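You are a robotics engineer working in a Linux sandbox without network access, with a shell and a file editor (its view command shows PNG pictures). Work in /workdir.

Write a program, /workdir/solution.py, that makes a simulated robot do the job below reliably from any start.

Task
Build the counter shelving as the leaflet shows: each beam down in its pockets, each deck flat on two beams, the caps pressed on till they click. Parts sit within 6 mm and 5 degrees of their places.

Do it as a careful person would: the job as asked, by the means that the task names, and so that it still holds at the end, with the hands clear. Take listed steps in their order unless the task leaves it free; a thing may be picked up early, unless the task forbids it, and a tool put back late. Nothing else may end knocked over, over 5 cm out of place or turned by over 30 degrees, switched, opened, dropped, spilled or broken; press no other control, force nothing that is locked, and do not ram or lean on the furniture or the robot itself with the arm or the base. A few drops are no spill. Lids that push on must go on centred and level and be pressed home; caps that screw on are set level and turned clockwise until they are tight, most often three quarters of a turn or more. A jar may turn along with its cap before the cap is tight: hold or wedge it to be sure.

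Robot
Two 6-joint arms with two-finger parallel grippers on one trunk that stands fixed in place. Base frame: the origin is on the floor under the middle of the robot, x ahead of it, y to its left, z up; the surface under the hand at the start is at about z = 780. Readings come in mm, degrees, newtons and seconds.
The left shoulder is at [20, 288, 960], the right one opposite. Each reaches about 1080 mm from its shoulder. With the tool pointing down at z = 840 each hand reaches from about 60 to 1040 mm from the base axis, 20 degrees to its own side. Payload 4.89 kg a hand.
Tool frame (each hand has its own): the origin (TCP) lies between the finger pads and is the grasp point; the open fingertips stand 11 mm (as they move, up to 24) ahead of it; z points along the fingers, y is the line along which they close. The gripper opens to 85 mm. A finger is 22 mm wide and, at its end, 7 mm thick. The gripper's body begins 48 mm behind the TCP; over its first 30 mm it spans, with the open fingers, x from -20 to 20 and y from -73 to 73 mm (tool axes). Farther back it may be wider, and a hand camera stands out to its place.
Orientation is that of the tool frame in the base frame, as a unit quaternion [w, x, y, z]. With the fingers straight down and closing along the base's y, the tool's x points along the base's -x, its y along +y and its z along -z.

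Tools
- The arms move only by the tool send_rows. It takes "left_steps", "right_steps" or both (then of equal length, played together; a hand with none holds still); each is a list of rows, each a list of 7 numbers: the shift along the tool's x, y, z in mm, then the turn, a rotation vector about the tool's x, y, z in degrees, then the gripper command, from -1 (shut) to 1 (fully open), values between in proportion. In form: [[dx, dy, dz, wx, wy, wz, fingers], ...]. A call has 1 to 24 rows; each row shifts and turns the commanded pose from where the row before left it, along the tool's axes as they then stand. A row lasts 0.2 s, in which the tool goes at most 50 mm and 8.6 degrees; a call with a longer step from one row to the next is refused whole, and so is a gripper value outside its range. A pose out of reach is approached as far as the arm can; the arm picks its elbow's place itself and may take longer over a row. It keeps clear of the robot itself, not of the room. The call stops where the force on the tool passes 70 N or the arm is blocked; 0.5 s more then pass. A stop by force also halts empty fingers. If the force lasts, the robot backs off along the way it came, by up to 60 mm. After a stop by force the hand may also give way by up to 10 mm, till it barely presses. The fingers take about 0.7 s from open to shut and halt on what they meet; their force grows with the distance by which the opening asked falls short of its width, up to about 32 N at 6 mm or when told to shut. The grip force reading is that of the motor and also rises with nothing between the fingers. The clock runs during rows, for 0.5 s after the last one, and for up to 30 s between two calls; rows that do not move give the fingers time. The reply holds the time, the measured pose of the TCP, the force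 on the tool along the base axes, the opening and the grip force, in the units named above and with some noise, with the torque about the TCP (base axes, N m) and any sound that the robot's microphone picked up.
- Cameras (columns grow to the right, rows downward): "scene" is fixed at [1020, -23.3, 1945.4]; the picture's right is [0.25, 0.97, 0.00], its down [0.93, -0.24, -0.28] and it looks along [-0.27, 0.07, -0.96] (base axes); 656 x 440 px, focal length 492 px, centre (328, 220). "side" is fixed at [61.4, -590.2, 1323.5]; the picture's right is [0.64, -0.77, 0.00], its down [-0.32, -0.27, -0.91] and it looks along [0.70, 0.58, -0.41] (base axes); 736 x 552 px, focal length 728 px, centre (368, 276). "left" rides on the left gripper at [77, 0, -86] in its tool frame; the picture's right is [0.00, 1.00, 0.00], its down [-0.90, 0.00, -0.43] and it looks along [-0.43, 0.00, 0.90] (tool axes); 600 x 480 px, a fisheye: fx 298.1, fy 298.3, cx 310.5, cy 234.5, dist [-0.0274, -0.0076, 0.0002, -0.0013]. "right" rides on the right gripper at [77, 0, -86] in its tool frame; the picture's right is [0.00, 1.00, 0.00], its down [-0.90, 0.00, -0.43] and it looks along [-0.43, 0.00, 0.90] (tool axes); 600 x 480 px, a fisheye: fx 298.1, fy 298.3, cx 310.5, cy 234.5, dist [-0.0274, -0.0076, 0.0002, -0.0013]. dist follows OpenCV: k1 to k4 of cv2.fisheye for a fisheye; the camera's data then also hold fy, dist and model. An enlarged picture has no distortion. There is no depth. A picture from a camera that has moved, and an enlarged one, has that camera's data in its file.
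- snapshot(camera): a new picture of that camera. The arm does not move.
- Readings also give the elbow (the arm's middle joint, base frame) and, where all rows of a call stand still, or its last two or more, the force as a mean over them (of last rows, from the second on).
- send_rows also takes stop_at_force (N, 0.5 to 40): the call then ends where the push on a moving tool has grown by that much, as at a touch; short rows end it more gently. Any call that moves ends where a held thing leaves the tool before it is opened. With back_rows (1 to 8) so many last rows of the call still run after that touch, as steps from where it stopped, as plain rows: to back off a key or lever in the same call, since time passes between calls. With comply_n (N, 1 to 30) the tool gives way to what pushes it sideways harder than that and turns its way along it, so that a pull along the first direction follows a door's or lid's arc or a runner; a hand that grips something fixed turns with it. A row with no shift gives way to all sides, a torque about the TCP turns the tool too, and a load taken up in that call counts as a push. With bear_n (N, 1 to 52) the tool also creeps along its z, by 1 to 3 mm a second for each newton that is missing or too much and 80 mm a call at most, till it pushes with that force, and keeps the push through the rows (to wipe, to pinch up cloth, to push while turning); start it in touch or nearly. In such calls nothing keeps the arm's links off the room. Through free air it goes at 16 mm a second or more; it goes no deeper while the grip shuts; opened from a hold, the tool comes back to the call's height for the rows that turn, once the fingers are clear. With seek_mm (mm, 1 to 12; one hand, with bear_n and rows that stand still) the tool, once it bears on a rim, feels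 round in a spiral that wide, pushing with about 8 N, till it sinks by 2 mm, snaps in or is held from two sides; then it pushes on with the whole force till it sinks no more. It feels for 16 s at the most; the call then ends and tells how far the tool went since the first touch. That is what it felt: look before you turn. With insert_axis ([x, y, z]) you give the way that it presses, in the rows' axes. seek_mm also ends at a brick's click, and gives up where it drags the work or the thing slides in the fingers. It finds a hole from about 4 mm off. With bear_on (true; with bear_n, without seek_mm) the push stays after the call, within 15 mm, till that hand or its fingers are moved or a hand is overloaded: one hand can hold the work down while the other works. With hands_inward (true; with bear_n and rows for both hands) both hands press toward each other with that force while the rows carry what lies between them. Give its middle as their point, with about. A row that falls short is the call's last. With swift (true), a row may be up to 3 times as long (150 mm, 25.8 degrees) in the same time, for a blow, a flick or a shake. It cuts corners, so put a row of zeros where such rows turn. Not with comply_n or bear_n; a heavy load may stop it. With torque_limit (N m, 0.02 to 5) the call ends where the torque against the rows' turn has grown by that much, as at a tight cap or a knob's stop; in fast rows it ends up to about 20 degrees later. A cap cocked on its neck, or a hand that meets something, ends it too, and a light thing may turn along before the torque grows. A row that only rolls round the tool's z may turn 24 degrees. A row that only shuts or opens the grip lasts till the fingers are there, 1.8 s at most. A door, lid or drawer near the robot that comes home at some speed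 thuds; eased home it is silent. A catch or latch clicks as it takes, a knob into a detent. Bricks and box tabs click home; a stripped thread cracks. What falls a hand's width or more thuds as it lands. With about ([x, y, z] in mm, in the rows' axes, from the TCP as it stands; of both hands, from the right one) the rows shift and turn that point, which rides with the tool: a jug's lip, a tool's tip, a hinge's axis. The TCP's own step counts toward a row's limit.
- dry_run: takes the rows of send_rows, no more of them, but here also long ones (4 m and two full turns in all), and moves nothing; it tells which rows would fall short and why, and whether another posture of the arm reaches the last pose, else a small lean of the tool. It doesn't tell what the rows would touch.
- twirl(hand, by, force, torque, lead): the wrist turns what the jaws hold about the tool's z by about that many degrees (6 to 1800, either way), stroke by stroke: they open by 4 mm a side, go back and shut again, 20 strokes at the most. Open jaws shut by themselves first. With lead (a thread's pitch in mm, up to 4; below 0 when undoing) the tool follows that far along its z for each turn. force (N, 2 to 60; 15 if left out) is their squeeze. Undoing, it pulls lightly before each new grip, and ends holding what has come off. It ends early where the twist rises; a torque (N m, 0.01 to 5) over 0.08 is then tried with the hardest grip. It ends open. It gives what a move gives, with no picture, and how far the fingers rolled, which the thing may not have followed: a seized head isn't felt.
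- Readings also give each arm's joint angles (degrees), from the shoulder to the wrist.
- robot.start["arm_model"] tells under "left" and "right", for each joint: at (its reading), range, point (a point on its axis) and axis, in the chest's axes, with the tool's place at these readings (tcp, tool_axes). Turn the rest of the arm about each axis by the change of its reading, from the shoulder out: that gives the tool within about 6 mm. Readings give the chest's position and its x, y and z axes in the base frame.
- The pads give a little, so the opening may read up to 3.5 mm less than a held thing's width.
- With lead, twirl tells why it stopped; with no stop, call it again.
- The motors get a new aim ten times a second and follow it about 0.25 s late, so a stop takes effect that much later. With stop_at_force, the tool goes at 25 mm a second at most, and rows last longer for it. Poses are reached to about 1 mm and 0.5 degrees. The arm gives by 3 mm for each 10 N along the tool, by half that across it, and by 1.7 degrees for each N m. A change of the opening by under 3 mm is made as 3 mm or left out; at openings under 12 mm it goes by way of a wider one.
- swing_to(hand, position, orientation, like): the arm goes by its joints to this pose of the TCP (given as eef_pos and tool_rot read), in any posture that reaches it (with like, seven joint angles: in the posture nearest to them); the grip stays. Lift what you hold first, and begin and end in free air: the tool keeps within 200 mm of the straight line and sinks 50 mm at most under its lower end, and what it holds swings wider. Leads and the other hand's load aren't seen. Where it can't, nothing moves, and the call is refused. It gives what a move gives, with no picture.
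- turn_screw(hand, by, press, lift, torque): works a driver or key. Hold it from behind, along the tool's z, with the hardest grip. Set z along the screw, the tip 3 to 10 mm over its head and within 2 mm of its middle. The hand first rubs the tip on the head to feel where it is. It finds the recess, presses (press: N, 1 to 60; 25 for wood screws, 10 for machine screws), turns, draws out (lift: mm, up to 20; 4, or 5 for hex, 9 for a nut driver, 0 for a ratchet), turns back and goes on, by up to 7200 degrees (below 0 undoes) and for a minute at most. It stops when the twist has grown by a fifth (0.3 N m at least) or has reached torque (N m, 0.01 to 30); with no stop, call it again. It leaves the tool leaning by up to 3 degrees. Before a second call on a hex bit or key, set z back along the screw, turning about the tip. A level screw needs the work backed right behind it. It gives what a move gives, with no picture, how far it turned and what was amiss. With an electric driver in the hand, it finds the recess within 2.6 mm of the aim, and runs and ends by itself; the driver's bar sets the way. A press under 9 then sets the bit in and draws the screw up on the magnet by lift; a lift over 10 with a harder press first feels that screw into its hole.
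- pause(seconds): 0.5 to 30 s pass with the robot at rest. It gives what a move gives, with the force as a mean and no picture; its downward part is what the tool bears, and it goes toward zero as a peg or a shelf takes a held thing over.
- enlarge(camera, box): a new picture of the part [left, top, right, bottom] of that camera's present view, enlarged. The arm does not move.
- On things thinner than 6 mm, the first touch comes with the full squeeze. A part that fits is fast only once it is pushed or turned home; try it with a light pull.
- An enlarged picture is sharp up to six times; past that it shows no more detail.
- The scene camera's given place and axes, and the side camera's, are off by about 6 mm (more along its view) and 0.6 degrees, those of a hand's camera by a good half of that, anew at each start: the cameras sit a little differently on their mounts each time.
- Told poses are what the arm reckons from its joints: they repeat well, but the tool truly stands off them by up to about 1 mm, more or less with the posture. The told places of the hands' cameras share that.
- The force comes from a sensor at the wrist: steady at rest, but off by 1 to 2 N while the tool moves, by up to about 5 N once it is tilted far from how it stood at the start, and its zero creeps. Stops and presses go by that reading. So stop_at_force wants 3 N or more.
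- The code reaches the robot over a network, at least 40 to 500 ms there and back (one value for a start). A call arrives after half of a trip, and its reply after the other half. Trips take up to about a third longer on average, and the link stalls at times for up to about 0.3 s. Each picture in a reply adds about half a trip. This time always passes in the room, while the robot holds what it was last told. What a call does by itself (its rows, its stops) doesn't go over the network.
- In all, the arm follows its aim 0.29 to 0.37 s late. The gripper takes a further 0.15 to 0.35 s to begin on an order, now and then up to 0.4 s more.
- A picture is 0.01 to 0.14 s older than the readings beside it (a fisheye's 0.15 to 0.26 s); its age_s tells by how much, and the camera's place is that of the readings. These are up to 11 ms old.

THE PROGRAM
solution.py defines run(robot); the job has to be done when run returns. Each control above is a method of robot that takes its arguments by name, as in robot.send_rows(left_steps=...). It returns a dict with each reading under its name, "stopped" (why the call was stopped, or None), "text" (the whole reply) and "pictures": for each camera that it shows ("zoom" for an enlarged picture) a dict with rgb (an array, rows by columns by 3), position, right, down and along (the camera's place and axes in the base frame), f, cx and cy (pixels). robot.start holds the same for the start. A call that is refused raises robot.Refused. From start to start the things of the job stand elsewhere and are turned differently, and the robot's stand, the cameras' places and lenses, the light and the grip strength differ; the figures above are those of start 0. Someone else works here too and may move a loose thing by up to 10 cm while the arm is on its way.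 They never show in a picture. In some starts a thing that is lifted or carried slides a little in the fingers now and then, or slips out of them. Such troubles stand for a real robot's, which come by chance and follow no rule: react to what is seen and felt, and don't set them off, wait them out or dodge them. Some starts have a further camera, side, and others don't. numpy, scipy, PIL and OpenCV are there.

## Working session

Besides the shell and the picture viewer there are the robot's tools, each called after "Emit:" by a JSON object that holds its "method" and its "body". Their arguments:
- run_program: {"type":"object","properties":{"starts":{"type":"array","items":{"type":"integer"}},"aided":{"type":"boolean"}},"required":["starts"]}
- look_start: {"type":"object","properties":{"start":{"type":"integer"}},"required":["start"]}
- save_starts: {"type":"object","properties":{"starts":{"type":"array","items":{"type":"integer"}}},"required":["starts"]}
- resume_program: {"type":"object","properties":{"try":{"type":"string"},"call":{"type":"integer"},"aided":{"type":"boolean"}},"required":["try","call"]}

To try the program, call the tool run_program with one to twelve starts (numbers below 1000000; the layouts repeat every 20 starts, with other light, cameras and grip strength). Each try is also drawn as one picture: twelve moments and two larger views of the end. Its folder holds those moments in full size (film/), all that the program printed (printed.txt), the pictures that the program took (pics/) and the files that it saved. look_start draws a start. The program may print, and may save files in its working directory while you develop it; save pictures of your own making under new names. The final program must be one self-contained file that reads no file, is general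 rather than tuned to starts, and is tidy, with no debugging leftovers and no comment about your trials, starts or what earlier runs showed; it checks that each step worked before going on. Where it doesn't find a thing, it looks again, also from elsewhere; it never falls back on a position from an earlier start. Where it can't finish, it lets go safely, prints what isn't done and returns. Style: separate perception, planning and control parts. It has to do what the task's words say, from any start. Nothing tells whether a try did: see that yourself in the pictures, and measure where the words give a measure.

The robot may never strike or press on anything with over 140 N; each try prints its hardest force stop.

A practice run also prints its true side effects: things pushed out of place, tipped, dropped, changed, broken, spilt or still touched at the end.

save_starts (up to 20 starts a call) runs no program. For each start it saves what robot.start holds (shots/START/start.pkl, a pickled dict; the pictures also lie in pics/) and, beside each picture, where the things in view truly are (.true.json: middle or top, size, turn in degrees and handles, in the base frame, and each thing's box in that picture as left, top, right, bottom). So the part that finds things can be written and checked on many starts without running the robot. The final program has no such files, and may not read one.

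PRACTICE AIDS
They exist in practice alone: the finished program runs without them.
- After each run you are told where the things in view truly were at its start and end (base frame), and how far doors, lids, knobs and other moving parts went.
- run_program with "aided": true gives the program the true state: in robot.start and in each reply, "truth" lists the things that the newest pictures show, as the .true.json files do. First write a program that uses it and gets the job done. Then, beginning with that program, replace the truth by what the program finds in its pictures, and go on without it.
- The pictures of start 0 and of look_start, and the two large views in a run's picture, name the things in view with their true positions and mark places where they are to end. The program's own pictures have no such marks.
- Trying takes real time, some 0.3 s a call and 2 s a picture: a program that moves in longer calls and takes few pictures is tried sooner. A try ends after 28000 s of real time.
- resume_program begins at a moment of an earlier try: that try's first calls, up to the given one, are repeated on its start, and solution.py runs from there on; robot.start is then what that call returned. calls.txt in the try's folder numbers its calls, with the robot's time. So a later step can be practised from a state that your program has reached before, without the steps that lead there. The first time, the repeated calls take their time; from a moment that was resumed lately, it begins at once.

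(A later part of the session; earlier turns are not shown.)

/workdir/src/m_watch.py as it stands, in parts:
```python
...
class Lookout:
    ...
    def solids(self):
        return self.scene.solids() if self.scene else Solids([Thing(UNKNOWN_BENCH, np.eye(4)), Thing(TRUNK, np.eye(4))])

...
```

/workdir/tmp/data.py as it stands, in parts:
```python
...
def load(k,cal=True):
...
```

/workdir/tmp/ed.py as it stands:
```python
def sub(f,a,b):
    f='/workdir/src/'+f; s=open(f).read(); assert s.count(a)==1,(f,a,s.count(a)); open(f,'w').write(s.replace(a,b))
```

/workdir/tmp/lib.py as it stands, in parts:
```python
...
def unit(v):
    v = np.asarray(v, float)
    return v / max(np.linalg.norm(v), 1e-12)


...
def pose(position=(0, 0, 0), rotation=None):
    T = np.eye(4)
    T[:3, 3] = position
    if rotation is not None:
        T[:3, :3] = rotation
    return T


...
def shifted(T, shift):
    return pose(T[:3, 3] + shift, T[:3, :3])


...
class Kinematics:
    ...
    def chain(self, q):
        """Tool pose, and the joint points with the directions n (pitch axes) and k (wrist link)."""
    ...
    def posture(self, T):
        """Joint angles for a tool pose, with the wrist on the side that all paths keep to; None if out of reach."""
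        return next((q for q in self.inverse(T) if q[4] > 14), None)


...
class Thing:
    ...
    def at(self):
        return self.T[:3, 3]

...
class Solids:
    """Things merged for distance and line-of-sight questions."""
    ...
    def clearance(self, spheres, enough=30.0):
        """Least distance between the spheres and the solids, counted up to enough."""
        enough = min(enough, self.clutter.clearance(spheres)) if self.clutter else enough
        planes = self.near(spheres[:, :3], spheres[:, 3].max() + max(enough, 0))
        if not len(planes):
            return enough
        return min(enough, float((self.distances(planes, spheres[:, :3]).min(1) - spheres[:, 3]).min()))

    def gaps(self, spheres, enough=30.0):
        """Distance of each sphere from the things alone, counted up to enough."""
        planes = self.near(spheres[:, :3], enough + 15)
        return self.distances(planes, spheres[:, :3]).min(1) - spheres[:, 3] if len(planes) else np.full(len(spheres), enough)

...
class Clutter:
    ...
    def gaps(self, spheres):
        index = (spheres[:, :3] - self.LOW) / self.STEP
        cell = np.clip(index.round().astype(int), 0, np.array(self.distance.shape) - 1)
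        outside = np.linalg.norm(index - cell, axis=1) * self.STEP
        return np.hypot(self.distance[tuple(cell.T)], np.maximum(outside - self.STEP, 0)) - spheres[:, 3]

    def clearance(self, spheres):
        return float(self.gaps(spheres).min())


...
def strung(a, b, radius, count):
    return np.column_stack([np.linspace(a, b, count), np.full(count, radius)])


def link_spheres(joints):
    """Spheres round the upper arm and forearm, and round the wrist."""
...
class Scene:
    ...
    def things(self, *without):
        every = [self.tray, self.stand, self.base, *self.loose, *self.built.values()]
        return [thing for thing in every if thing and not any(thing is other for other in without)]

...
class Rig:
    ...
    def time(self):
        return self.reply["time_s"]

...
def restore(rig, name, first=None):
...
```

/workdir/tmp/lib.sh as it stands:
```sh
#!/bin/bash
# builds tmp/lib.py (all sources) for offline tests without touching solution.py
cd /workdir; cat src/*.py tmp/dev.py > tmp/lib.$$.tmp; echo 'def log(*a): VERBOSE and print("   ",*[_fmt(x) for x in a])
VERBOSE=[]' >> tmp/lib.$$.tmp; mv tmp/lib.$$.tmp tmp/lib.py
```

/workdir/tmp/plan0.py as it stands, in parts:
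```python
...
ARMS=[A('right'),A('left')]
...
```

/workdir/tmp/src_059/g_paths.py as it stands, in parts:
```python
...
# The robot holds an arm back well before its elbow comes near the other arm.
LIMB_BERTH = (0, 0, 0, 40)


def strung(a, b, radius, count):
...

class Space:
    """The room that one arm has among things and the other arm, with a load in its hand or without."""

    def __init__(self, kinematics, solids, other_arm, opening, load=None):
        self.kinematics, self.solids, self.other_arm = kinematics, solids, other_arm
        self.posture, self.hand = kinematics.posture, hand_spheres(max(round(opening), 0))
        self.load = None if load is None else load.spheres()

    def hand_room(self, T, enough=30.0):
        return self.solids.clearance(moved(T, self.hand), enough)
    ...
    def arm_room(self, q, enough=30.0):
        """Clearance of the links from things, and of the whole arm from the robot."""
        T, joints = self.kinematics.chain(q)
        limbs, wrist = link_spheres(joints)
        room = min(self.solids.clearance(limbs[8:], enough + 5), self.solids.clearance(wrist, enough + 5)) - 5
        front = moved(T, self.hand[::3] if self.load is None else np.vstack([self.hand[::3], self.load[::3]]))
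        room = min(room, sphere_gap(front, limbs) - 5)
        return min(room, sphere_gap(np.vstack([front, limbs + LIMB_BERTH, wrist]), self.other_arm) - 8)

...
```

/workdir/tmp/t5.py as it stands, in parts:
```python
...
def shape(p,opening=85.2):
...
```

```bash
cd /workdir/tmp; ./lib.sh; cat > x5.py <<'EOF'
from replay import *
def ev(run,call,p,side,shift,good=None):
    name,opening,Ts,ws,*more=pickle.load(open(f'/workdir/runs/{run}/v{p:03d}.pkl','rb'))
    cs=sorted(int(f.split('_c')[-1][:-4]) for f in glob.glob(f'/workdir/runs/{run}/state_c*.pkl'))
    sc=restore(None,f'/workdir/runs/{run}/state_c{max(x for x in cs if x<=call)}.pkl')
    arm=ARMS[side=='left']; T=Ts[side=='left']
    T=shifted(T,shift) if np.ndim(shift) else T@pose(shift*Z)
    q=arm.kinematics.posture(T); _,j=arm.kinematics.chain(q); limbs,wrist=link_spheres(j)
    base,elbow,wr,fl,n,k=j; dense=strung(elbow+7*n,wr+7*n,44,60)
    print(run,call,side,'q',q.round(),'tcp',T[:3,3].round(),'elbow',elbow.round(),'wrist',wr.round(),'flange',fl.round(),'n',n.round(2),'k',k.round(2))
    for t in [sc.table,*sc.things()]:
        S=Solids([t]); g=S.gaps(dense); w=S.gaps(wrist); u=S.gaps(limbs[:11])
        if min(g.min(),w.min(),u.min())<40: print('    ',t.shape.kind,t.at.round(),'fore %.1f at %.2f wrist %.1f at %d upper %.1f'%(g.min(),g.argmin()/59,w.min(),w.argmin(),u.min()))
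    print('     clutter fore %.1f wrist %.1f'%(sc.clutter.gaps(dense).min(),sc.clutter.gaps(wrist).min()))
ev('041_start127',210,70,'right',np.zeros(3))
ev('045_start178',216,80,'left',70.)
ev('046_start197',454,131,'right',np.array([1.4,-1.7,-12.]))
ev('056_start236',329,100,'right',np.array([-26,-12.6,-14.5]))
ev('059_start237',312,94,'right',np.array([-15,36,-10.3]))
ev('059_start237',705,199,'left',np.array([0.7,-1,-13.3]))
ev('059_start256',227,70,'right',np.zeros(3))
EOF
OMP_NUM_THREADS=1 python3 x5.py; cd ..; sed -n 198,210p runs/046_start197/log.txt | cut -c1-220;  sed -n 180,194p runs/056_start236/log.txt | cut -c1-220; sed -n 124,134p runs/059_start237/log.txt | cut -c1-220; sed -n 294,304p runs/059_start237/log.txt | cut -c1-220;  sed -n 120,130p runs/041_start127/log.txt | cut -c1-220; sed -n 120,128p runs/059_start256/log.txt | cut -c1-220
```

```text
041_start127 210 right q [   5.   45.   77.  163.   60. -159.] tcp [881. -89. 961.] elbow [ 360. -392. 1260.] wrist [ 692. -361. 1053.] flange [ 754. -221. 1119.] n [-0.09  1.    0.  ] k [0.75 0.07 0.66]
     table [657.  98. 788.] fore 30.0 at 0.00 wrist 30.0 at 0 upper 30.0
     tray [657.  98. 787.] fore 30.0 at 0.00 wrist 30.0 at 0 upper 30.0
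     stand [933. 100. 974.] fore 30.0 at 0.00 wrist 30.0 at 0 upper 30.0
     base [658. 100. 795.] fore 30.0 at 0.00 wrist 30.0 at 0 upper 30.0
     beam [ 742. -231.  801.] fore 30.0 at 0.00 wrist 30.0 at 0 upper 30.0
     beam [ 647. -230.  798.] fore 30.0 at 0.00 wrist 30.0 at 0 upper 30.0
     beam [ 710. -231.  800.] fore 30.0 at 0.00 wrist 30.0 at 0 upper 30.0
     beam [ 575. -194.  791.] fore 30.0 at 0.00 wrist 30.0 at 0 upper 30.0
     beam [ 614. -229.  798.] fore 30.0 at 0.00 wrist 30.0 at 0 upper 30.0
     beam [ 776. -231.  801.] fore 30.0 at 0.00 wrist 30.0 at 0 upper 30.0
     deck [887. 441. 795.] fore 30.0 at 0.00 wrist 30.0 at 0 upper 30.0
     deck [766. 425. 795.] fore 30.0 at 0.00 wrist 30.0 at 0 upper 30.0
     deck [648. 425. 796.] fore 30.0 at 0.00 wrist 30.0 at 0 upper 30.0
     cap [635. -83. 796.] fore 30.0 at 0.00 wrist 30.0 at 0 upper 30.0
     cap [688. 307. 798.] fore 30.0 at 0.00 wrist 30.0 at 0 upper 30.0
     cap [699. -83. 796.] fore 30.0 at 0.00 wrist 30.0 at 0 upper 30.0
     cap [575. 276. 791.] fore 30.0 at 0.00 wrist 30.0 at 0 upper 30.0
     post [1010.   38.  787.] fore 30.0 at 0.00 wrist 30.0 at 0 upper 30.0
     post [697. 210. 921.] fore 30.0 at 0.00 wrist 30.0 at 0 upper 30.0
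     post [699. -10. 921.] fore 30.0 at 0.00 wrist 30.0 at 0 upper 30.0
     post [617. 209. 920.] fore 30.0 at 0.00 wrist 30.0 at 0 upper 30.0
     clutter fore 238.9 wrist 230.7
045_start178 216 left q [ 38.  64.  38.  99. 103. -51.] tcp [ 678. -172.  823.] elbow [ 359.  183. 1146.] wrist [ 660.  -56. 1064.] flange [ 655. -223. 1059.] n [-0.62 -0.78  0.  ] k [ 0.78 -0.62 -0.06]
     table [657. 147. 788.] fore 30.0 at 0.00 wrist 30.0 at 0 upper 30.0
     tray [657. 147. 788.] fore 30.0 at 0.00 wrist 30.0 at 0 upper 30.0
     stand [844. 148. 783.] fore 30.0 at 0.00 wrist 30.0 at 0 upper 30.0
     base [658. 149. 796.] fore 30.0 at 0.00 wrist 30.0 at 0 upper 30.0
     beam [ 747. -180.  799.] fore 30.0 at 0.00 wrist 30.0 at 0 upper 30.0
     beam [ 714. -180.  799.] fore 30.0 at 0.00 wrist 30.0 at 0 upper 30.0
     beam [ 649. -181.  798.] fore 30.0 at 0.00 wrist 30.0 at 0 upper 30.0
     beam [ 779. -180.  799.] fore 30.0 at 0.00 wrist 30.0 at 0 upper 30.0
     beam [ 682. -181.  802.] fore 30.0 at 0.00 wrist 30.0 at 0 upper 30.0
     beam [ 615. -181.  799.] fore 30.0 at 0.00 wrist 30.0 at 0 upper 30.0
     deck [646. 475. 794.] fore 30.0 at 0.00 wrist 30.0 at 0 upper 30.0
     deck [760. 477. 795.] fore 30.0 at 0.00 wrist 30.0 at 0 upper 30.0
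     deck [948. 429. 790.] fore 30.0 at 0.00 wrist 30.0 at 0 upper 30.0
     cap [635. -33. 796.] fore 30.0 at 0.00 wrist 30.0 at 0 upper 30.0
     cap [633. 332. 795.] fore 30.0 at 0.00 wrist 30.0 at 0 upper 30.0
     cap [700. -33. 797.] fore 30.0 at 0.00 wrist 30.0 at 0 upper 30.0
     cap [578. 338. 791.] fore 30.0 at 0.00 wrist 30.0 at 0 upper 30.0
     post [698. 260. 921.] fore 30.0 at 0.00 wrist 30.0 at 0 upper 30.0
     post [698.  39. 921.] fore 50.1 at 0.97 wrist 30.0 at 0 upper 30.0
     post [618.  40. 921.] fore 13.2 at 0.78 wrist 30.0 at 0 upper 30.0
     post [619. 260. 920.] fore 179.8 at 0.47 wrist 30.0 at 0 upper 30.0
     clutter fore 320.8 wrist 271.0
046_start197 454 right q [ 12.  90.  11. 151.  64. 110.] tcp [1027.   31.  817.] elbow [ 476. -332.  957.] wrist [ 852. -253.  881.] flange [ 888. -109.  957.] n [-0.21  0.98  0.  ] k [0.63 0.13 0.76]
     table [657. 149. 788.] fore 56.6 at 1.00 wrist 49.5 at 5 upper 30.0
     tray [657. 149. 788.] fore 19.1 at 1.00 wrist 11.6 at 5 upper 30.0
     stand [748. 153. 785.] fore 30.0 at 0.00 wrist 19.2 at 8 upper 30.0
     base [658. 150. 795.] fore 30.0 at 0.00 wrist 30.0 at 0 upper 30.0
     post [1004.   80.  788.] fore 30.0 at 0.00 wrist 30.0 at 0 upper 30.0
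     beam [ 714. -180.  798.] fore 53.1 at 0.69 wrist 30.0 at 0 upper 30.0
     beam [ 781. -180.  798.] fore 38.4 at 0.86 wrist 28.8 at 5 upper 30.0
     beam [ 747. -180.  798.] fore 44.7 at 0.78 wrist 30.0 at 0 upper 30.0
     beam [ 681. -181.  799.] fore 59.5 at 0.61 wrist 30.0 at 0 upper 30.0
     beam [ 573. -141.  792.] fore 102.8 at 0.36 wrist 30.0 at 0 upper 30.0
     deck [765. 476. 795.] fore 30.0 at 0.00 wrist 30.0 at 0 upper 30.0
     deck [922. 494. 792.] fore 30.0 at 0.00 wrist 30.0 at 0 upper 30.0
     deck [649. 476. 795.] fore 30.0 at 0.00 wrist 30.0 at 0 upper 30.0
     cap [634. -32. 796.] fore 30.0 at 0.00 wrist 30.0 at 0 upper 30.0
     cap [634. 332. 796.] fore 30.0 at 0.00 wrist 30.0 at 0 upper 30.0
     cap [696. 351. 797.] fore 30.0 at 0.00 wrist 30.0 at 0 upper 30.0
     cap [700. -32. 796.] fore 30.0 at 0.00 wrist 30.0 at 0 upper 30.0
     beam [ 831. -416.  791.] fore 64.9 at 0.97 wrist 30.0 at 0 upper 30.0
     post [698. 259. 920.] fore 30.0 at 0.00 wrist 30.0 at 0 upper 30.0
     post [698.  39. 920.] fore 30.0 at 0.00 wrist 30.0 at 0 upper 30.0
     post [618. 260. 920.] fore 30.0 at 0.00 wrist 30.0 at 0 upper 30.0
     clutter fore 73.3 wrist 54.8
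056_start236 329 right q [  1.  81.  33. 168.  82. 149.] tcp [1091. -242.  816.] elbow [ 480. -415. 1028.] wrist [ 839. -411.  872.] flange [ 895. -277.  954.] n [-0.01  1.    0.  ] k [0.57 0.01 0.82]
     table [706.  50. 788.] fore 47.7 at 1.00 wrist 39.9 at 5 upper 30.0
     tray [706.  50. 788.] fore 40.9 at 1.00 wrist 18.4 at 3 upper 30.0
     stand [799.  53. 786.] fore 30.0 at 0.00 wrist 30.0 at 0 upper 30.0
     base [707.  50. 795.] fore 30.0 at 0.00 wrist 30.0 at 0 upper 30.0
     beam [ 829. -280.  801.] fore 23.8 at 1.00 wrist 7.6 at 5 upper 30.0
     beam [ 796. -279.  802.] fore 33.5 at 0.97 wrist 15.7 at 5 upper 30.0
     beam [ 731. -280.  798.] fore 62.0 at 0.81 wrist 30.0 at 0 upper 30.0
     beam [ 696. -280.  801.] fore 72.2 at 0.75 wrist 30.0 at 0 upper 30.0
     beam [ 762. -279.  800.] fore 48.2 at 0.88 wrist 39.9 at 5 upper 30.0
     beam [ 665. -280.  800.] fore 85.8 at 0.66 wrist 30.0 at 0 upper 30.0
     deck [814. 374. 794.] fore 30.0 at 0.00 wrist 30.0 at 0 upper 30.0
     deck [993. 440. 790.] fore 30.0 at 0.00 wrist 30.0 at 0 upper 30.0
     deck [687. 394. 795.] fore 30.0 at 0.00 wrist 30.0 at 0 upper 30.0
     cap [684. 232. 798.] fore 30.0 at 0.00 wrist 30.0 at 0 upper 30.0
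     cap [ 684. -132.  797.] fore 30.0 at 0.00 wrist 30.0 at 0 upper 30.0
     cap [ 629. -229.  788.] fore 176.6 at 0.59 wrist 30.0 at 0 upper 30.0
     cap [728. 223. 798.] fore 30.0 at 0.00 wrist 30.0 at 0 upper 30.0
     post [1131. -173.  788.] fore 30.0 at 0.00 wrist 30.0 at 0 upper 30.0
     post [747. 160. 920.] fore 30.0 at 0.00 wrist 30.0 at 0 upper 30.0
     post [747. -60. 921.] fore 30.0 at 0.00 wrist 30.0 at 0 upper 30.0
     post [667. 160. 920.] fore 30.0 at 0.00 wrist 30.0 at 0 upper 30.0
     clutter fore 63.4 wrist 54.5
059_start237 312 right q [ 12.  81.  30. 163.  83. 160.] tcp [1040.  -49.  810.] elbow [ 471. -334. 1023.] wrist [ 828. -259.  880.] flange [ 861. -115.  958.] n [-0.2   0.98  0.  ] k [0.6  0.13 0.79]
     table [658. 150. 788.] fore 55.8 at 1.00 wrist 48.4 at 5 upper 30.0
     tray [658. 150. 788.] fore 18.7 at 1.00 wrist 16.2 at 5 upper 30.0
     stand [744. 150. 779.] fore 30.0 at 0.00 wrist 14.3 at 8 upper 30.0
     base [658. 150. 794.] fore 30.0 at 0.00 wrist 30.0 at 0 upper 30.0
     post [1023.  -47.  789.] fore 30.0 at 0.00 wrist 30.0 at 0 upper 30.0
     beam [ 713. -179.  799.] fore 60.6 at 0.81 wrist 30.0 at 0 upper 30.0
     beam [ 747. -179.  799.] fore 48.3 at 0.88 wrist 32.8 at 5 upper 30.0
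     beam [ 780. -179.  799.] fore 35.7 at 0.97 wrist 19.2 at 5 upper 30.0
     beam [ 680. -179.  799.] fore 73.9 at 0.73 wrist 30.0 at 0 upper 30.0
     beam [ 615. -179.  800.] fore 97.9 at 0.58 wrist 30.0 at 0 upper 30.0
     beam [ 572. -140.  792.] fore 132.4 at 0.49 wrist 30.0 at 0 upper 30.0
     deck [922. 491. 793.] fore 30.0 at 0.00 wrist 30.0 at 0 upper 30.0
     deck [765. 475. 794.] fore 30.0 at 0.00 wrist 30.0 at 0 upper 30.0
     deck [649. 475. 795.] fore 30.0 at 0.00 wrist 30.0 at 0 upper 30.0
     cap [635. 332. 797.] fore 30.0 at 0.00 wrist 30.0 at 0 upper 30.0
     cap [635. -32. 797.] fore 30.0 at 0.00 wrist 30.0 at 0 upper 30.0
     cap [701. -32. 797.] fore 30.0 at 0.00 wrist 30.0 at 0 upper 30.0
     cap [696. 351. 797.] fore 30.0 at 0.00 wrist 30.0 at 0 upper 30.0
     post [1007.   81.  788.] fore 30.0 at 0.00 wrist 30.0 at 0 upper 30.0
     post [699. 260. 920.] fore 30.0 at 0.00 wrist 30.0 at 0 upper 30.0
     post [698.  40. 919.] fore 30.0 at 0.00 wrist 30.0 at 0 upper 30.0
     clutter fore 78.2 wrist 55.8
059_start237 705 left q [ -5.  91.  11. 110.  18.  74.] tcp [1006.  138.  813.] elbow [483. 457. 954.] wrist [865. 491. 873.] flange [976. 366. 887.] n [ 0.09 -1.    0.  ] k [0.99 0.09 0.14]
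     table [658. 150. 788.] fore 49.2 at 1.00 wrist 49.5 at 5 upper 30.0
     tray [658. 150. 788.] fore 41.1 at 1.00 wrist 42.1 at 0 upper 30.0
     stand [745. 152. 786.] fore 73.5 at 0.80 wrist 18.2 at 5 upper 30.0
     base [659. 150. 794.] fore 167.3 at 0.54 wrist 30.0 at 0 upper 30.0
     beam [ 713. -179.  799.] fore 30.0 at 0.00 wrist 30.0 at 0 upper 30.0
     beam [ 748. -180.  799.] fore 30.0 at 0.00 wrist 30.0 at 0 upper 30.0
     beam [ 781. -180.  799.] fore 30.0 at 0.00 wrist 30.0 at 0 upper 30.0
     beam [ 681. -181.  798.] fore 30.0 at 0.00 wrist 30.0 at 0 upper 30.0
     beam [ 614. -181.  799.] fore 30.0 at 0.00 wrist 30.0 at 0 upper 30.0
     deck [921. 492. 794.] fore 17.6 at 1.00 wrist 12.7 at 0 upper 30.0
     deck [765. 475. 794.] fore 17.1 at 0.86 wrist 37.8 at 1 upper 30.0
     deck [649. 475. 795.] fore 40.7 at 0.58 wrist 30.0 at 0 upper 30.0
     cap [635. 332. 797.] fore 120.5 at 0.46 wrist 30.0 at 0 upper 30.0
     cap [634. -32. 796.] fore 30.0 at 0.00 wrist 30.0 at 0 upper 30.0
     cap [699. -31. 796.] fore 30.0 at 0.00 wrist 30.0 at 0 upper 30.0
     cap [696. 351. 797.] fore 100.9 at 0.61 wrist 30.0 at 0 upper 30.0
     post [1012.  100.  789.] fore 30.0 at 0.00 wrist 30.0 at 0 upper 30.0
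     beam [ 918. -281.  798.] fore 30.0 at 0.00 wrist 30.0 at 0 upper 30.0
     post [699. 260. 920.] fore 142.7 at 0.49 wrist 30.0 at 0 upper 30.0
     post [699.  40. 919.] fore 30.0 at 0.00 wrist 30.0 at 0 upper 30.0
     post [619. 260. 919.] fore 134.9 at 0.31 wrist 30.0 at 0 upper 30.0
     clutter fore 168.6 wrist 152.5
059_start256 227 right q [   5.   79.   13.  107.  129. -114.] tcp [1013. -358.  877.] elbow [ 475. -384. 1044.] wrist [ 865. -351. 1030.] flange [ 950. -209. 1057.] n [-0.09  1.    0.  ] k [0.96 0.08 0.27]
     table [707.  50. 788.] fore 30.0 at 0.00 wrist 30.0 at 0 upper 30.0
     tray [707.  50. 788.] fore 30.0 at 0.00 wrist 30.0 at 0 upper 30.0
     stand [797.  56. 785.] fore 30.0 at 0.00 wrist 12.3 at 8 upper 30.0
     base [707.  51. 795.] fore 30.0 at 0.00 wrist 30.0 at 0 upper 30.0
     beam [ 830. -279.  799.] fore 30.0 at 0.00 wrist 30.0 at 0 upper 30.0
     beam [ 797. -279.  798.] fore 30.0 at 0.00 wrist 30.0 at 0 upper 30.0
     beam [ 732. -279.  799.] fore 180.7 at 0.68 wrist 30.0 at 0 upper 30.0
     beam [ 763. -278.  798.] fore 30.0 at 0.00 wrist 30.0 at 0 upper 30.0
     beam [ 698. -278.  801.] fore 179.3 at 0.59 wrist 30.0 at 0 upper 30.0
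     beam [ 663. -279.  800.] fore 182.3 at 0.49 wrist 30.0 at 0 upper 30.0
     deck [814. 375. 794.] fore 30.0 at 0.00 wrist 30.0 at 0 upper 30.0
     deck [687. 395. 794.] fore 30.0 at 0.00 wrist 30.0 at 0 upper 30.0
     deck [993. 441. 789.] fore 30.0 at 0.00 wrist 30.0 at 0 upper 30.0
     cap [ 684. -132.  798.] fore 30.0 at 0.00 wrist 30.0 at 0 upper 30.0
     cap [684. 232. 797.] fore 30.0 at 0.00 wrist 30.0 at 0 upper 30.0
     cap [ 630. -228.  789.] fore 30.0 at 0.00 wrist 30.0 at 0 upper 30.0
     cap [728. 223. 797.] fore 30.0 at 0.00 wrist 30.0 at 0 upper 30.0
     post [1022. -366.  786.] fore 30.0 at 0.00 wrist 30.0 at 0 upper 30.0
     post [748. 160. 920.] fore 30.0 at 0.00 wrist 30.0 at 0 upper 30.0
     post [747. -59. 920.] fore 30.0 at 0.00 wrist 30.0 at 0 upper 30.0
     post [668. 161. 920.] fore 30.0 at 0.00 wrist 30.0 at 0 upper 30.0
     clutter fore 162.3 wrist 155.9
c439 p128 t1240 CHECKPOINT built 3 real 1982 cpu 395 MB 671
c446 p130 t1274 inspect post [1000.5 70.5 787.3] [0.30 0.33 -0.03 0.14 0.25] [[0.47 0.56] [2.80 2.44] [37.6 179.8] [74.8 8.04] [75.5 3.42]]
c446 p130 t1274   wider 0.65 [1004.3 79.7 788.3]
c446 p130 t1274 CHECKPOINT built 3 real 2047 cpu 423 MB 671
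c446 p130 t1274 MOVE Drag post [1004.3 79.7 788.3 50.9 -90.7 -91.7] right 0.00 [1020.9 -120.8 788.3 35.7 -104.4 -105.7] True [1026.3 33.2 817.6]
c451 p131 t1315 glance 0.76 99.2 [0.53 -0.23 -0.34] 0.47
c454 p131 t1322    reply [the right forearm leant on something, up to 63 N hardest press of base, trunk or arm so far: 63 N] [the right forearm leant on something, up to 63 N hardest press of base, trunk or arm so far]
c454 p131 t1322 touch False [1.44 -1.73 0.23] [-0.30 0.10 0.10]
c455 p131 t1323    reply [the right forearm leant on something, up to 63 N hardest press of base, trunk or arm so far: 63 N] [the right forearm leant on something, up to 63 N hardest press of base, trunk or arm so far]
c456 p131 t1325    reply [the right forearm leant on something, up to 8 N hardest press of base, trunk or arm so far: 63 N] [the right forearm leant on something, up to 8 N hardest press of base, trunk or arm so far]
c457 p131 t1326    reply [hardest press of base, trunk or arm so far: 63 N] [hardest press of base, trunk or arm so far]
c457 p131 t1326 TROUBLE the fingertips didn't meet the part that they were to draw
c457 p131 t1326 CHECKPOINT built 3 real 2205 cpu 518 MB 671
c320 p99 t815 CHECKPOINT built 3 real 986 cpu 125 MB 651
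c320 p99 t815 MOVE Drag post [1131.4 -173.3 787.6 17.3 -118.1 -117.8] right 0.00 [1032.9 -244.8 787.6 4.20 125.8 125.6] True [1117.7 -229.7 818.2]
c323 p100 t839 glance 0.46 65.7 [-0.02 1.02 -0.23] 0.11
c326 p100 t846 touch True [0.27 0.04 -1.40] [-0.20 -0.30 1.00]
c327 p100 t848   drag 0 [0.27 0.04 -1.50] [-2.60 -0.40 6.00]
c328 p100 t850   drag 1 [-12.6 -6.46 -2.40] [2.20 1.60 5.70]
c329 p100 t852    reply [the right forearm leant on something, up to 17 N] [the right forearm leant on something, up to 17 N]
c329 p100 t852   drag 2 [-26.4 -12.6 -2.50] [0.60 2.20 5.60]
c330 p100 t854    reply [the right forearm leant on something, up to 11 N] [the right forearm leant on something, up to 11 N]
c330 p100 t854   drag 3 [-38.6 -20.7 -2.90] [2.20 1.60 6.70]
c331 p100 t856   drag 4 [-51.4 -28.6 -2.80] [2.60 2.10 8.30]
c332 p100 t859    reply [the right forearm leant on something, up to 19 N] [the right forearm leant on something, up to 19 N]
c332 p100 t859   drag 5 [-66.0 -35.8 -3.60] [-2.00 2.70 8.40]
c339 p102 t872 inspect post [1087.6 -205.1 787.6] [0.08 0.07 -0.03 -0.01 0.02 -0.08] [[0.87 0.12] [3.05 4.25] [31.0 174.4] [49.0 179.7] [71.3 6.83] [77.3 7.87]]
c339 p102 t872   wider 0.69 [1098.1 -273.5 788.0]
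c294 p90 t725 inspect post [1023.2 -49.9 787.4] [0.18 0.17 -0.03 -0.03 0.06 0.06] [[0.63 1.65] [1.35 7.11] [2.88 97.6] [36.7 171.0] [75.9 8.13] [76.3 8.25]]
c294 p90 t725   wider 0.72 [1023.2 -47.1 788.8]
c294 p90 t725 CHECKPOINT built 2 real 896 cpu 159 MB 653
c294 p90 t725 stirred [1007.1 81.9]
c302 p93 t746 MOVE Drag post [1024.3 -46.5 787.3 -72.8 65.5 -66.0] right 91.1 [1008.9 -23.2 787.3 -74.5 62.6 -63.1] False [1055.5 -84.3 808.5]
c309 p94 t778 glance 0.76 66.8 [-0.38 -0.14 -0.26] 0.36
c312 p94 t784    reply [the right forearm leant on something, up to 15 N] [the right forearm leant on something, up to 15 N]
c312 p94 t784 push [-15.0 36.3 1.71] [-16.1 37.9 0.00] [1.70 -2.80 1.40]
c313 p94 t786    reply [the right forearm leant on something, up to 11 N] [the right forearm leant on something, up to 11 N]
c318 p96 t795 stand 0.94 146.2 [749.3 152.2 783.3 0.01 0.55 -1.52] [0.51 -0.99 -1.93]
c322 p98 t805 inspect post [1009.6 -24.3 787.3] [0.17 0.19 0.25 0.02 -0.07 0.43] [[1.08 0.74] [4.98 1.57] [6.47 171.3] [38.4 175.1] [72.9 2.07] [82.3 6.02]]
c691 p196 t1843 stand 0.70 112.9 [745.2 151.6 786.0 0.72 0.45 -0.13] [-3.51 -1.68 0.78]
c696 p198 t1857 inspect post [1011.9 98.1 788.6] [0.76 0.75 -0.03 0.30 0.47 0.56] [[1.81 3.92] [1.97 4.24] [11.6 17.5] [25.0 21.7] [74.5 4.41] [75.4 4.20]]
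c696 p198 t1857 CHECKPOINT built 3 real 2342 cpu 567 MB 653
c696 p198 t1857 MOVE Drag post [1012.3 99.8 789.2 -77.6 -52.6 53.6] left 0.00 [1011.3 204.6 789.2 -78.5 -50.6 51.6] True [1005.3 139.6 814.9]
c702 p199 t1904 glance 0.81 102.2 [-0.21 0.13 -0.53] 1.53
c705 p199 t1910    reply [the left forearm leant on something, up to 37 N hardest press of base, trunk or arm so far: 37 N] [the left forearm leant on something, up to 37 N hardest press of base, trunk or arm so far]
c705 p199 t1910 touch False [0.75 -0.99 -1.34] [-0.20 -0.30 0.40]
c706 p199 t1912    reply [the left forearm leant on something, up to 37 N hardest press of base, trunk or arm so far: 37 N] [the left forearm leant on something, up to 37 N hardest press of base, trunk or arm so far]
c707 p199 t1913    reply [hardest press of base, trunk or arm so far: 37 N] [hardest press of base, trunk or arm so far]
c708 p199 t1916    reply [hardest press of base, trunk or arm so far: 37 N] [hardest press of base, trunk or arm so far]
c708 p199 t1916 TROUBLE the fingertips didn't meet the part that they were to draw
c203 p68 t497 SEATED front left post 0.87 170.5 [0.14 -0.31 0.30 0.04 -0.05 0.08]
c203 p68 t497 CHECKPOINT built 3 real 801 cpu 115 MB 662
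c203 p68 t497 inspect post [1010.0 37.5 786.7] [0.00 -0.01 -0.03] [[0.00 0.00] [0.00 0.00] [54.0 0.00]]
c203 p68 t497   wider -0.03 [985.4 -10.5 787.0]
c210 p70 t528    reply [the right forearm leant on something, up to 20 N] [the right forearm leant on something, up to 20 N]
c211 p71 t528 found post []
c211 p71 t528 CHECKPOINT built 3 real 842 cpu 127 MB 662
c211 p71 t528 one has gone
c212 p71 t537    reply [the right forearm leant on something, up to 20 N] [the right forearm leant on something, up to 20 N]
c247 p87 t595 found post []
c247 p87 t595 found post []
c211 p64 t484 CHECKPOINT built 3 real 622 cpu 69 MB 652
c211 p64 t484 stirred [1037.2 -358.2]
c222 p69 t514 inspect post [1020.9 -366.6 787.5] [0.83 0.81 0.80 0.37 0.57] [[0.25 0.86] [0.27 1.22] [0.26 1.24] [75.6 1.19] [75.9 1.42]]
c222 p69 t514 MOVE Pick post [1021.0 -366.4 787.6 -89.7 -6.07 6.59] right 83.3 [-4.23 -20.5 -3.22 -99.7 88.7 29.5]
c226 p70 t525 glance 0.89 92.8 [0.21 -0.40 -0.29] 0.48
c227 p70 t527    reply [the right wrist leant on something, up to 10 N] [the right wrist leant on something, up to 10 N]
c228 p70 t529 approach None [0.28 0.09 -0.17 0.14 0.06 0.04] [-0.80 -0.40 0.10]
c229 p70 t531 shut 24.0 20 [6.40 1.70 6.10] 42.9
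c230 p70 t532    reply [stopped in row 5 (right hand): the held thing left the tool; the commanded pose is now the measured one] []
```

```bash
cd /workdir/tmp; cat > x6.py <<'EOF'
from replay import *
def cyl(c,a,lo,hi,r,count=24):
    u=unit(np.cross(a,[0.3,0.5,0.8])); v=np.cross(a,u)
    return np.array([[*(c+h*a+r*(math.cos(t)*u+math.sin(t)*v)),0.0] for h in np.linspace(lo,hi,6) for t in np.linspace(0,2*math.pi,count,endpoint=False)]+[[*(c+lo*a+rr*(math.cos(t)*u+math.sin(t)*v)),0.0] for rr in (0,r/2) for t in np.linspace(0,2*math.pi,12,endpoint=False)])
def ev(run,call,p,side,shift,good=None):
    name,opening,Ts,ws,*more=pickle.load(open(f'/workdir/runs/{run}/v{p:03d}.pkl','rb'))
    cs=sorted(int(f.split('_c')[-1][:-4]) for f in glob.glob(f'/workdir/runs/{run}/state_c*.pkl'))
    sc=restore(None,f'/workdir/runs/{run}/state_c{max(x for x in cs if x<=call)}.pkl')
    arm=ARMS[side=='left']; T=Ts[side=='left']
    T=shifted(T,shift) if np.ndim(shift) else T@pose(shift*Z)
    q=arm.kinematics.posture(T); _,j=arm.kinematics.chain(q)
    base,elbow,wr,fl,n,k=j; hub=fl-100*k
    S=Solids([sc.table,*sc.things()])
    print(run,call,side)
    for L in (50,58,66):
        print('   L',L,['%.1f'%S.gaps(c).min() for c in (cyl(wr+7*n,n,-L,50,39),cyl(hub,k,-L,50,39),cyl(fl,T[:3,2],-L,50,39))])
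    f=unit(wr-elbow); w=np.cross(f,n)
    hull=np.array([[*(elbow+7*n+t*(wr-elbow)+a*n+b*(58-19*t)*w),0] for t in np.linspace(0,1,80) for a in np.linspace(-58,55,12) for b in (-1,0,1)])
    print('   hull %.1f'%S.gaps(hull).min())
ev('045_start178',216,80,'left',70.)
ev('046_start197',454,131,'right',np.array([1.4,-1.7,-12.]))
ev('056_start236',329,100,'right',np.array([-26,-12.6,-14.5]))
ev('056_start236',329,100,'right',np.array([-13,-6.6,-14.5]))
ev('056_start236',329,100,'right',np.array([-51,-28.6,-14.8]))
ev('056_start236',329,100,'right',np.array([-66,-35.6,-15.5]))
ev('059_start237',312,94,'right',np.array([-15,36,-10.3]))
ev('059_start237',705,199,'left',np.array([0.7,-1,-13.3]))
ev('059_start256',227,70,'right',np.zeros(3))
ev('059_start256',227,70,'right',20.)
ev('059_start256',227,70,'right',40.)
EOF
OMP_NUM_THREADS=1 python3 x6.py; cd ..; grep -n "class Solids" -A62 src/c_shapes.py
```

```text
045_start178 216 left
   L 50 ['34.8', '30.0', '30.0']
   L 58 ['26.9', '30.0', '30.0']
   L 66 ['19.0', '30.0', '30.0']
   hull -5.4
046_start197 454 right
   L 50 ['23.9', '-0.6', '23.7']
   L 58 ['23.9', '0.7', '23.8']
   L 66 ['23.9', '4.9', '22.9']
   hull 24.5
056_start236 329 right
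   L 50 ['20.2', '1.3', '30.0']
   L 58 ['20.2', '-3.9', '30.0']
   L 66 ['20.2', '-4.0', '30.0']
   hull 23.5
056_start236 329 right
   L 50 ['19.8', '8.8', '30.0']
   L 58 ['19.8', '0.9', '30.0']
   L 66 ['19.8', '-3.5', '73.6']
   hull 22.9
056_start236 329 right
   L 50 ['21.5', '4.7', '30.0']
   L 58 ['21.5', '-1.8', '30.0']
   L 66 ['21.5', '-2.1', '30.0']
   hull 24.2
056_start236 329 right
   L 50 ['21.6', '-2.1', '30.0']
   L 58 ['21.6', '-3.7', '30.0']
   L 66 ['21.6', '-0.2', '30.0']
   hull 28.8
059_start237 312 right
   L 50 ['22.7', '12.9', '17.5']
   L 58 ['22.7', '5.5', '17.6']
   L 66 ['22.7', '-1.0', '18.2']
   hull 27.0
059_start237 705 left
   L 50 ['17.7', '6.2', '55.0']
   L 58 ['19.4', '-0.0', '55.0']
   L 66 ['18.9', '-0.9', '55.0']
   hull 19.7
059_start256 227 right
   L 50 ['30.0', '29.3', '8.5']
   L 58 ['30.0', '29.3', '12.2']
   L 66 ['30.0', '29.3', '9.1']
   hull 176.2
059_start256 227 right
   L 50 ['30.0', '32.6', '8.5']
   L 58 ['30.0', '32.6', '11.0']
   L 66 ['30.0', '32.6', '7.9']
   hull 160.8
059_start256 227 right
   L 50 ['30.0', '40.6', '16.0']
   L 58 ['30.0', '40.6', '10.0']
   L 66 ['30.0', '40.6', '7.4']
   hull 143.4
314:class Solids:
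315-    """Things merged for distance and line-of-sight questions."""
316-
317-    def __init__(self, things, clutter=None):
318-        self.clutter = clutter
319-        self.planes = np.concatenate([t.planes() for t in things]) if things else np.zeros((0, 6, 4))
320-
321-    @staticmethod
322-    def distances(planes, points):
323-        d = (points @ planes[..., :3].reshape(-1, 3).T - planes[..., 3].ravel()).reshape(len(points), -1, 6)
324-        outside = np.maximum(d, 0)
325-        return np.sqrt(np.einsum("ijk,ijk->ij", outside, outside)) + np.minimum(d.max(2), 0)
326-
327-    def near(self, points, reach):
328-        middle = (points.min(0) + points.max(0)) / 2
329-        reach += np.linalg.norm(points - middle, axis=1).max()
330-        return self.planes[self.distances(self.planes, middle[None])[0] < reach] if len(self.planes) else self.planes
331-
332-    def clearance(self, spheres, enough=30.0):
333-        """Least distance between the spheres and the solids, counted up to enough."""
334-        enough = min(enough, self.clutter.clearance(spheres)) if self.clutter else enough
335-        planes = self.near(spheres[:, :3], spheres[:, 3].max() + max(enough, 0))
336-        if not len(planes):
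337-            return enough
338-        return min(enough, float((self.distances(planes, spheres[:, :3]).min(1) - spheres[:, 3]).min()))
339-
340-    def gaps(self, spheres, enough=30.0):
341-        """Distance of each sphere from the things alone, counted up to enough."""
342-        planes = self.near(spheres[:, :3], enough + 15)
343-        return self.distances(planes, spheres[:, :3]).min(1) - spheres[:, 3] if len(planes) else np.full(len(spheres), enough)
344-
345-    def entry(self, eye, rays, skin=0.0):
346-        """At what multiple of each ray it first enters a solid that is shrunk by skin; infinite if never."""
347-        if not len(self.planes) or not len(rays):
348-            return np.full(len(rays), np.inf)
349-        normals = self.planes[..., :3].reshape(-1, 3)
350-        rate = rays @ normals.T
351-        rate[np.abs(rate) < 1e-9] = 1e-9
352-        t = (self.planes[..., 3].ravel() - skin - normals @ eye) / rate
353-        enter = np.where(rate < 0, t, 0).reshape(len(rays), -1, 6).max(2)
354-        leave = np.where(rate > 0, t, np.inf).reshape(len(rays), -1, 6).min(2)
355-        return np.where((enter > 0) & (enter < leave), enter, np.inf).min(1)
356-
357-    def hide(self, eye, points):
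358-        return self.entry(eye, points - eye, 0.4) < 1
```

View /workdir/start0/pics/000_side.png

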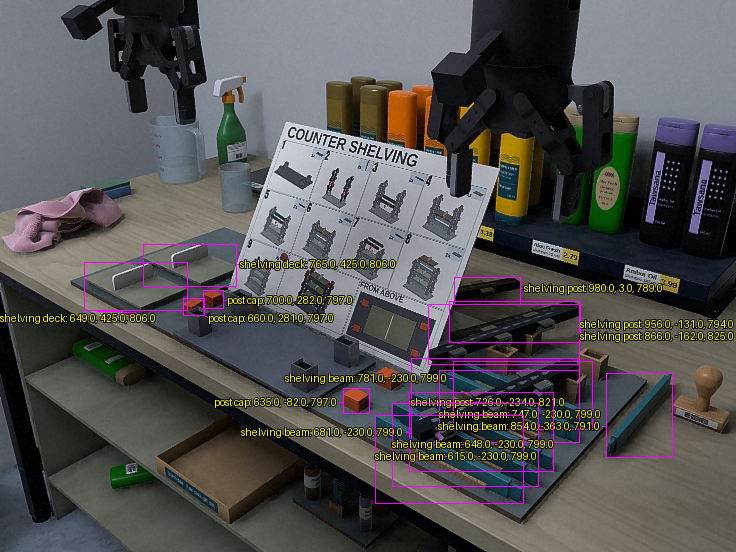

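```bash
cd /workdir/tmp; grep -n "link_spheres\|arm_room" ../src/*.py; cat plan1.py; cat > ed18.py <<'EOF'
from ed import sub
sub('g_paths.py','''class Space:
''','''def link_hulls(joints, along):
    """Spheres that cover what stands out beyond those: the forearm's flanks and the rims of the wrist's three housings."""
    _, elbow, wrist, flange, n, k = joints
    flanks = [strung(elbow + side * n, wrist + side * n, np.linspace(56, 42, 11), 11) for side in (-14, 26)]
    rims = [centre - 41 * axis + RIM @ [radial, np.cross(axis, radial)]
            for centre, axis, radial in ((wrist + 7 * n, n, k), (flange - 100 * k, k, n), (flange, along, k))]
    return np.vstack(flanks), np.column_stack([np.vstack(rims), np.full(3 * len(RIM), 22.0)])


class Space:
''')
sub('g_paths.py','''LIMB_BERTH = (0, 0, 0, 40)
''','''LIMB_BERTH = (0, 0, 0, 40)
RIM = np.array([(20 * math.cos(turn), 20 * math.sin(turn)) for turn in np.radians(range(0, 360, 45))])
''')
sub('g_paths.py','''        room = min(self.solids.clearance(limbs[8:], enough + 5), self.solids.clearance(wrist, enough + 5)) - 5
''','''        flanks, rims = link_hulls(joints, T[:3, 2])
        room = min(self.solids.clearance(np.vstack(part), enough + 5) for part in ([limbs[8:11], flanks], [wrist, rims])) - 5
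''')
EOF
python3 ed18.py; ./lib.sh; cat > x7.py <<'EOF'
from replay import *
def ev(run,call,p,side,shift,good=None):
    name,opening,Ts,ws,*more=pickle.load(open(f'/workdir/runs/{run}/v{p:03d}.pkl','rb'))
    cs=sorted(int(f.split('_c')[-1][:-4]) for f in glob.glob(f'/workdir/runs/{run}/state_c*.pkl'))
    sc=restore(None,f'/workdir/runs/{run}/state_c{max(x for x in cs if x<=call)}.pkl')
    arm=ARMS[side=='left']; T=Ts[side=='left']
    T=shifted(T,shift) if np.ndim(shift) else T@pose(shift*Z)
    q=arm.kinematics.posture(T); sp=Space(arm.kinematics,sc.solids(),arm.parked_other,0); t0=time.process_time()
    for _ in range(100): r=sp.arm_room(q)
    print(run,call,side,'%.1f'%r, '%.2f ms'%((time.process_time()-t0)*10))
ev('045_start178',216,80,'left',70.)
ev('046_start197',454,131,'right',np.array([1.4,-1.7,-12.]))
ev('056_start236',329,100,'right',np.array([-26,-12.6,-14.5]))
ev('056_start236',329,100,'right',np.array([-66,-35.6,-15.5]))
ev('059_start237',312,94,'right',np.array([-15,36,-10.3]))
ev('059_start237',705,199,'left',np.array([0.7,-1,-13.3]))
ev('059_start256',227,70,'right',np.zeros(3))
ev('059_start256',227,70,'right',20.)
EOF
OMP_NUM_THREADS=1 python3 x7.py
```

```text
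../src/g_paths.py:13:def link_spheres(joints):
../src/g_paths.py:36:    def arm_room(self, q, enough=30.0):
../src/g_paths.py:39:        limbs, wrist = link_spheres(joints)
../src/g_paths.py:47:        return min(self.hand_room(T, enough), self.load_room(T, enough), self.arm_room(q, enough))
../src/h_plans.py:344:            if postures is None or min(space.arm_room(q) for q in postures[::3] + postures[-1:]) < 3:
../src/h_shifts.py:135:            if room > 2 and own.clearance(moved(before, hand), 5) > (-1.5 if pressed else 3.5) and self.space(arm, 0).arm_room(q) > 4:
../src/k_arm.py:65:        limbs, wrist = link_spheres(joints)
from top import *
def simulate(sc,shape,k,count,moves=14):
    msg=f'== {k} {shape.kind}:'; ims=[]
    for it in range(moves):
        if not count: break
        t0=time.time(); parts=[t for t in sc.loose if t.shape is shape]
        mv=next_move(sc,ARMS,parts) or next_move(sc,ARMS,in_the_way(sc,parts))
        if not mv: msg+=f' STUCK {[say(p) for p in parts]} {time.time()-t0:.0f}s'; ims.append(top(sc,title=f'{k} stuck',S=.3)[0]); break
        if isinstance(mv,Pick):
            pl=Planner(sc,mv.part,ARMS); g=mv.grasp; pc=mv.part.shape is shape and pl.insertion(mv.arm,g)
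            if pc:
                msg+=f' direct {mv.arm.side[0]} c{mv.cost:.0f} {time.time()-t0:.0f}s;'
                sc.loose.remove(mv.part); sc.built[pc.slot]=Thing(shape,pc.poses[-1]); count-=1; continue
            pc=pl.staging(mv.arm,g)
            msg+=f' STAGE {mv.part.shape.kind} c{mv.cost:.0f} {time.time()-t0:.0f}s;'
            mv.part.T=pc.poses[-1]; continue
        dr=mv; z=dr.tools[0][:3,2]
        msg+=f' {"PRESS" if dr.pressed else "PUSH"} {dr.arm.side[0]} n{len(dr.tools)-1} az{math.degrees(math.atan2(z[1],z[0])):.0f} p{math.degrees(math.asin(-z[2])):.0f} {time.time()-t0:.0f}s;'
        im,px=top(sc,[Thing(dr.part.shape,dr.end)],title=f'{k} {"press" if dr.pressed else "push"}',S=.3); a,b,c=px([apply(dr.tools[0],22*Z),apply(dr.tools[-1],22*Z),apply(dr.tools[0],-120*Z)])
        cv2.line(im,tuple(a),tuple(b),(0,0,255),2,cv2.LINE_AA,4); cv2.line(im,tuple(a),tuple(c),(0,200,255),2,cv2.LINE_AA,4); ims.append(im)
        dr.part.T=dr.end; sc.drag_goals[dr.part]=dr.goals
    return msg,ims
def job(k): return simulate(scene_of(k),POST,k,4)
if __name__=='__main__':
    from multiprocessing import Pool
    cv2.setNumThreads(1); ims=[]
    for m,i in Pool(2).imap(job,[int(a) for a in sys.argv[1:]] or [k for k in KS if k!=14]): print(m,flush=True); ims+=i
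    cv2.imwrite('m1.png',grid(ims,4))
045_start178 216 left -5.9 0.46 ms
046_start197 454 right -7.8 0.54 ms
056_start236 329 right -12.6 0.53 ms
056_start236 329 right -14.2 0.54 ms
059_start237 312 right -0.7 0.52 ms
059_start237 705 left -1.9 0.48 ms
059_start256 227 right 3.7 0.50 ms
059_start256 227 right 0.3 0.49 ms
```

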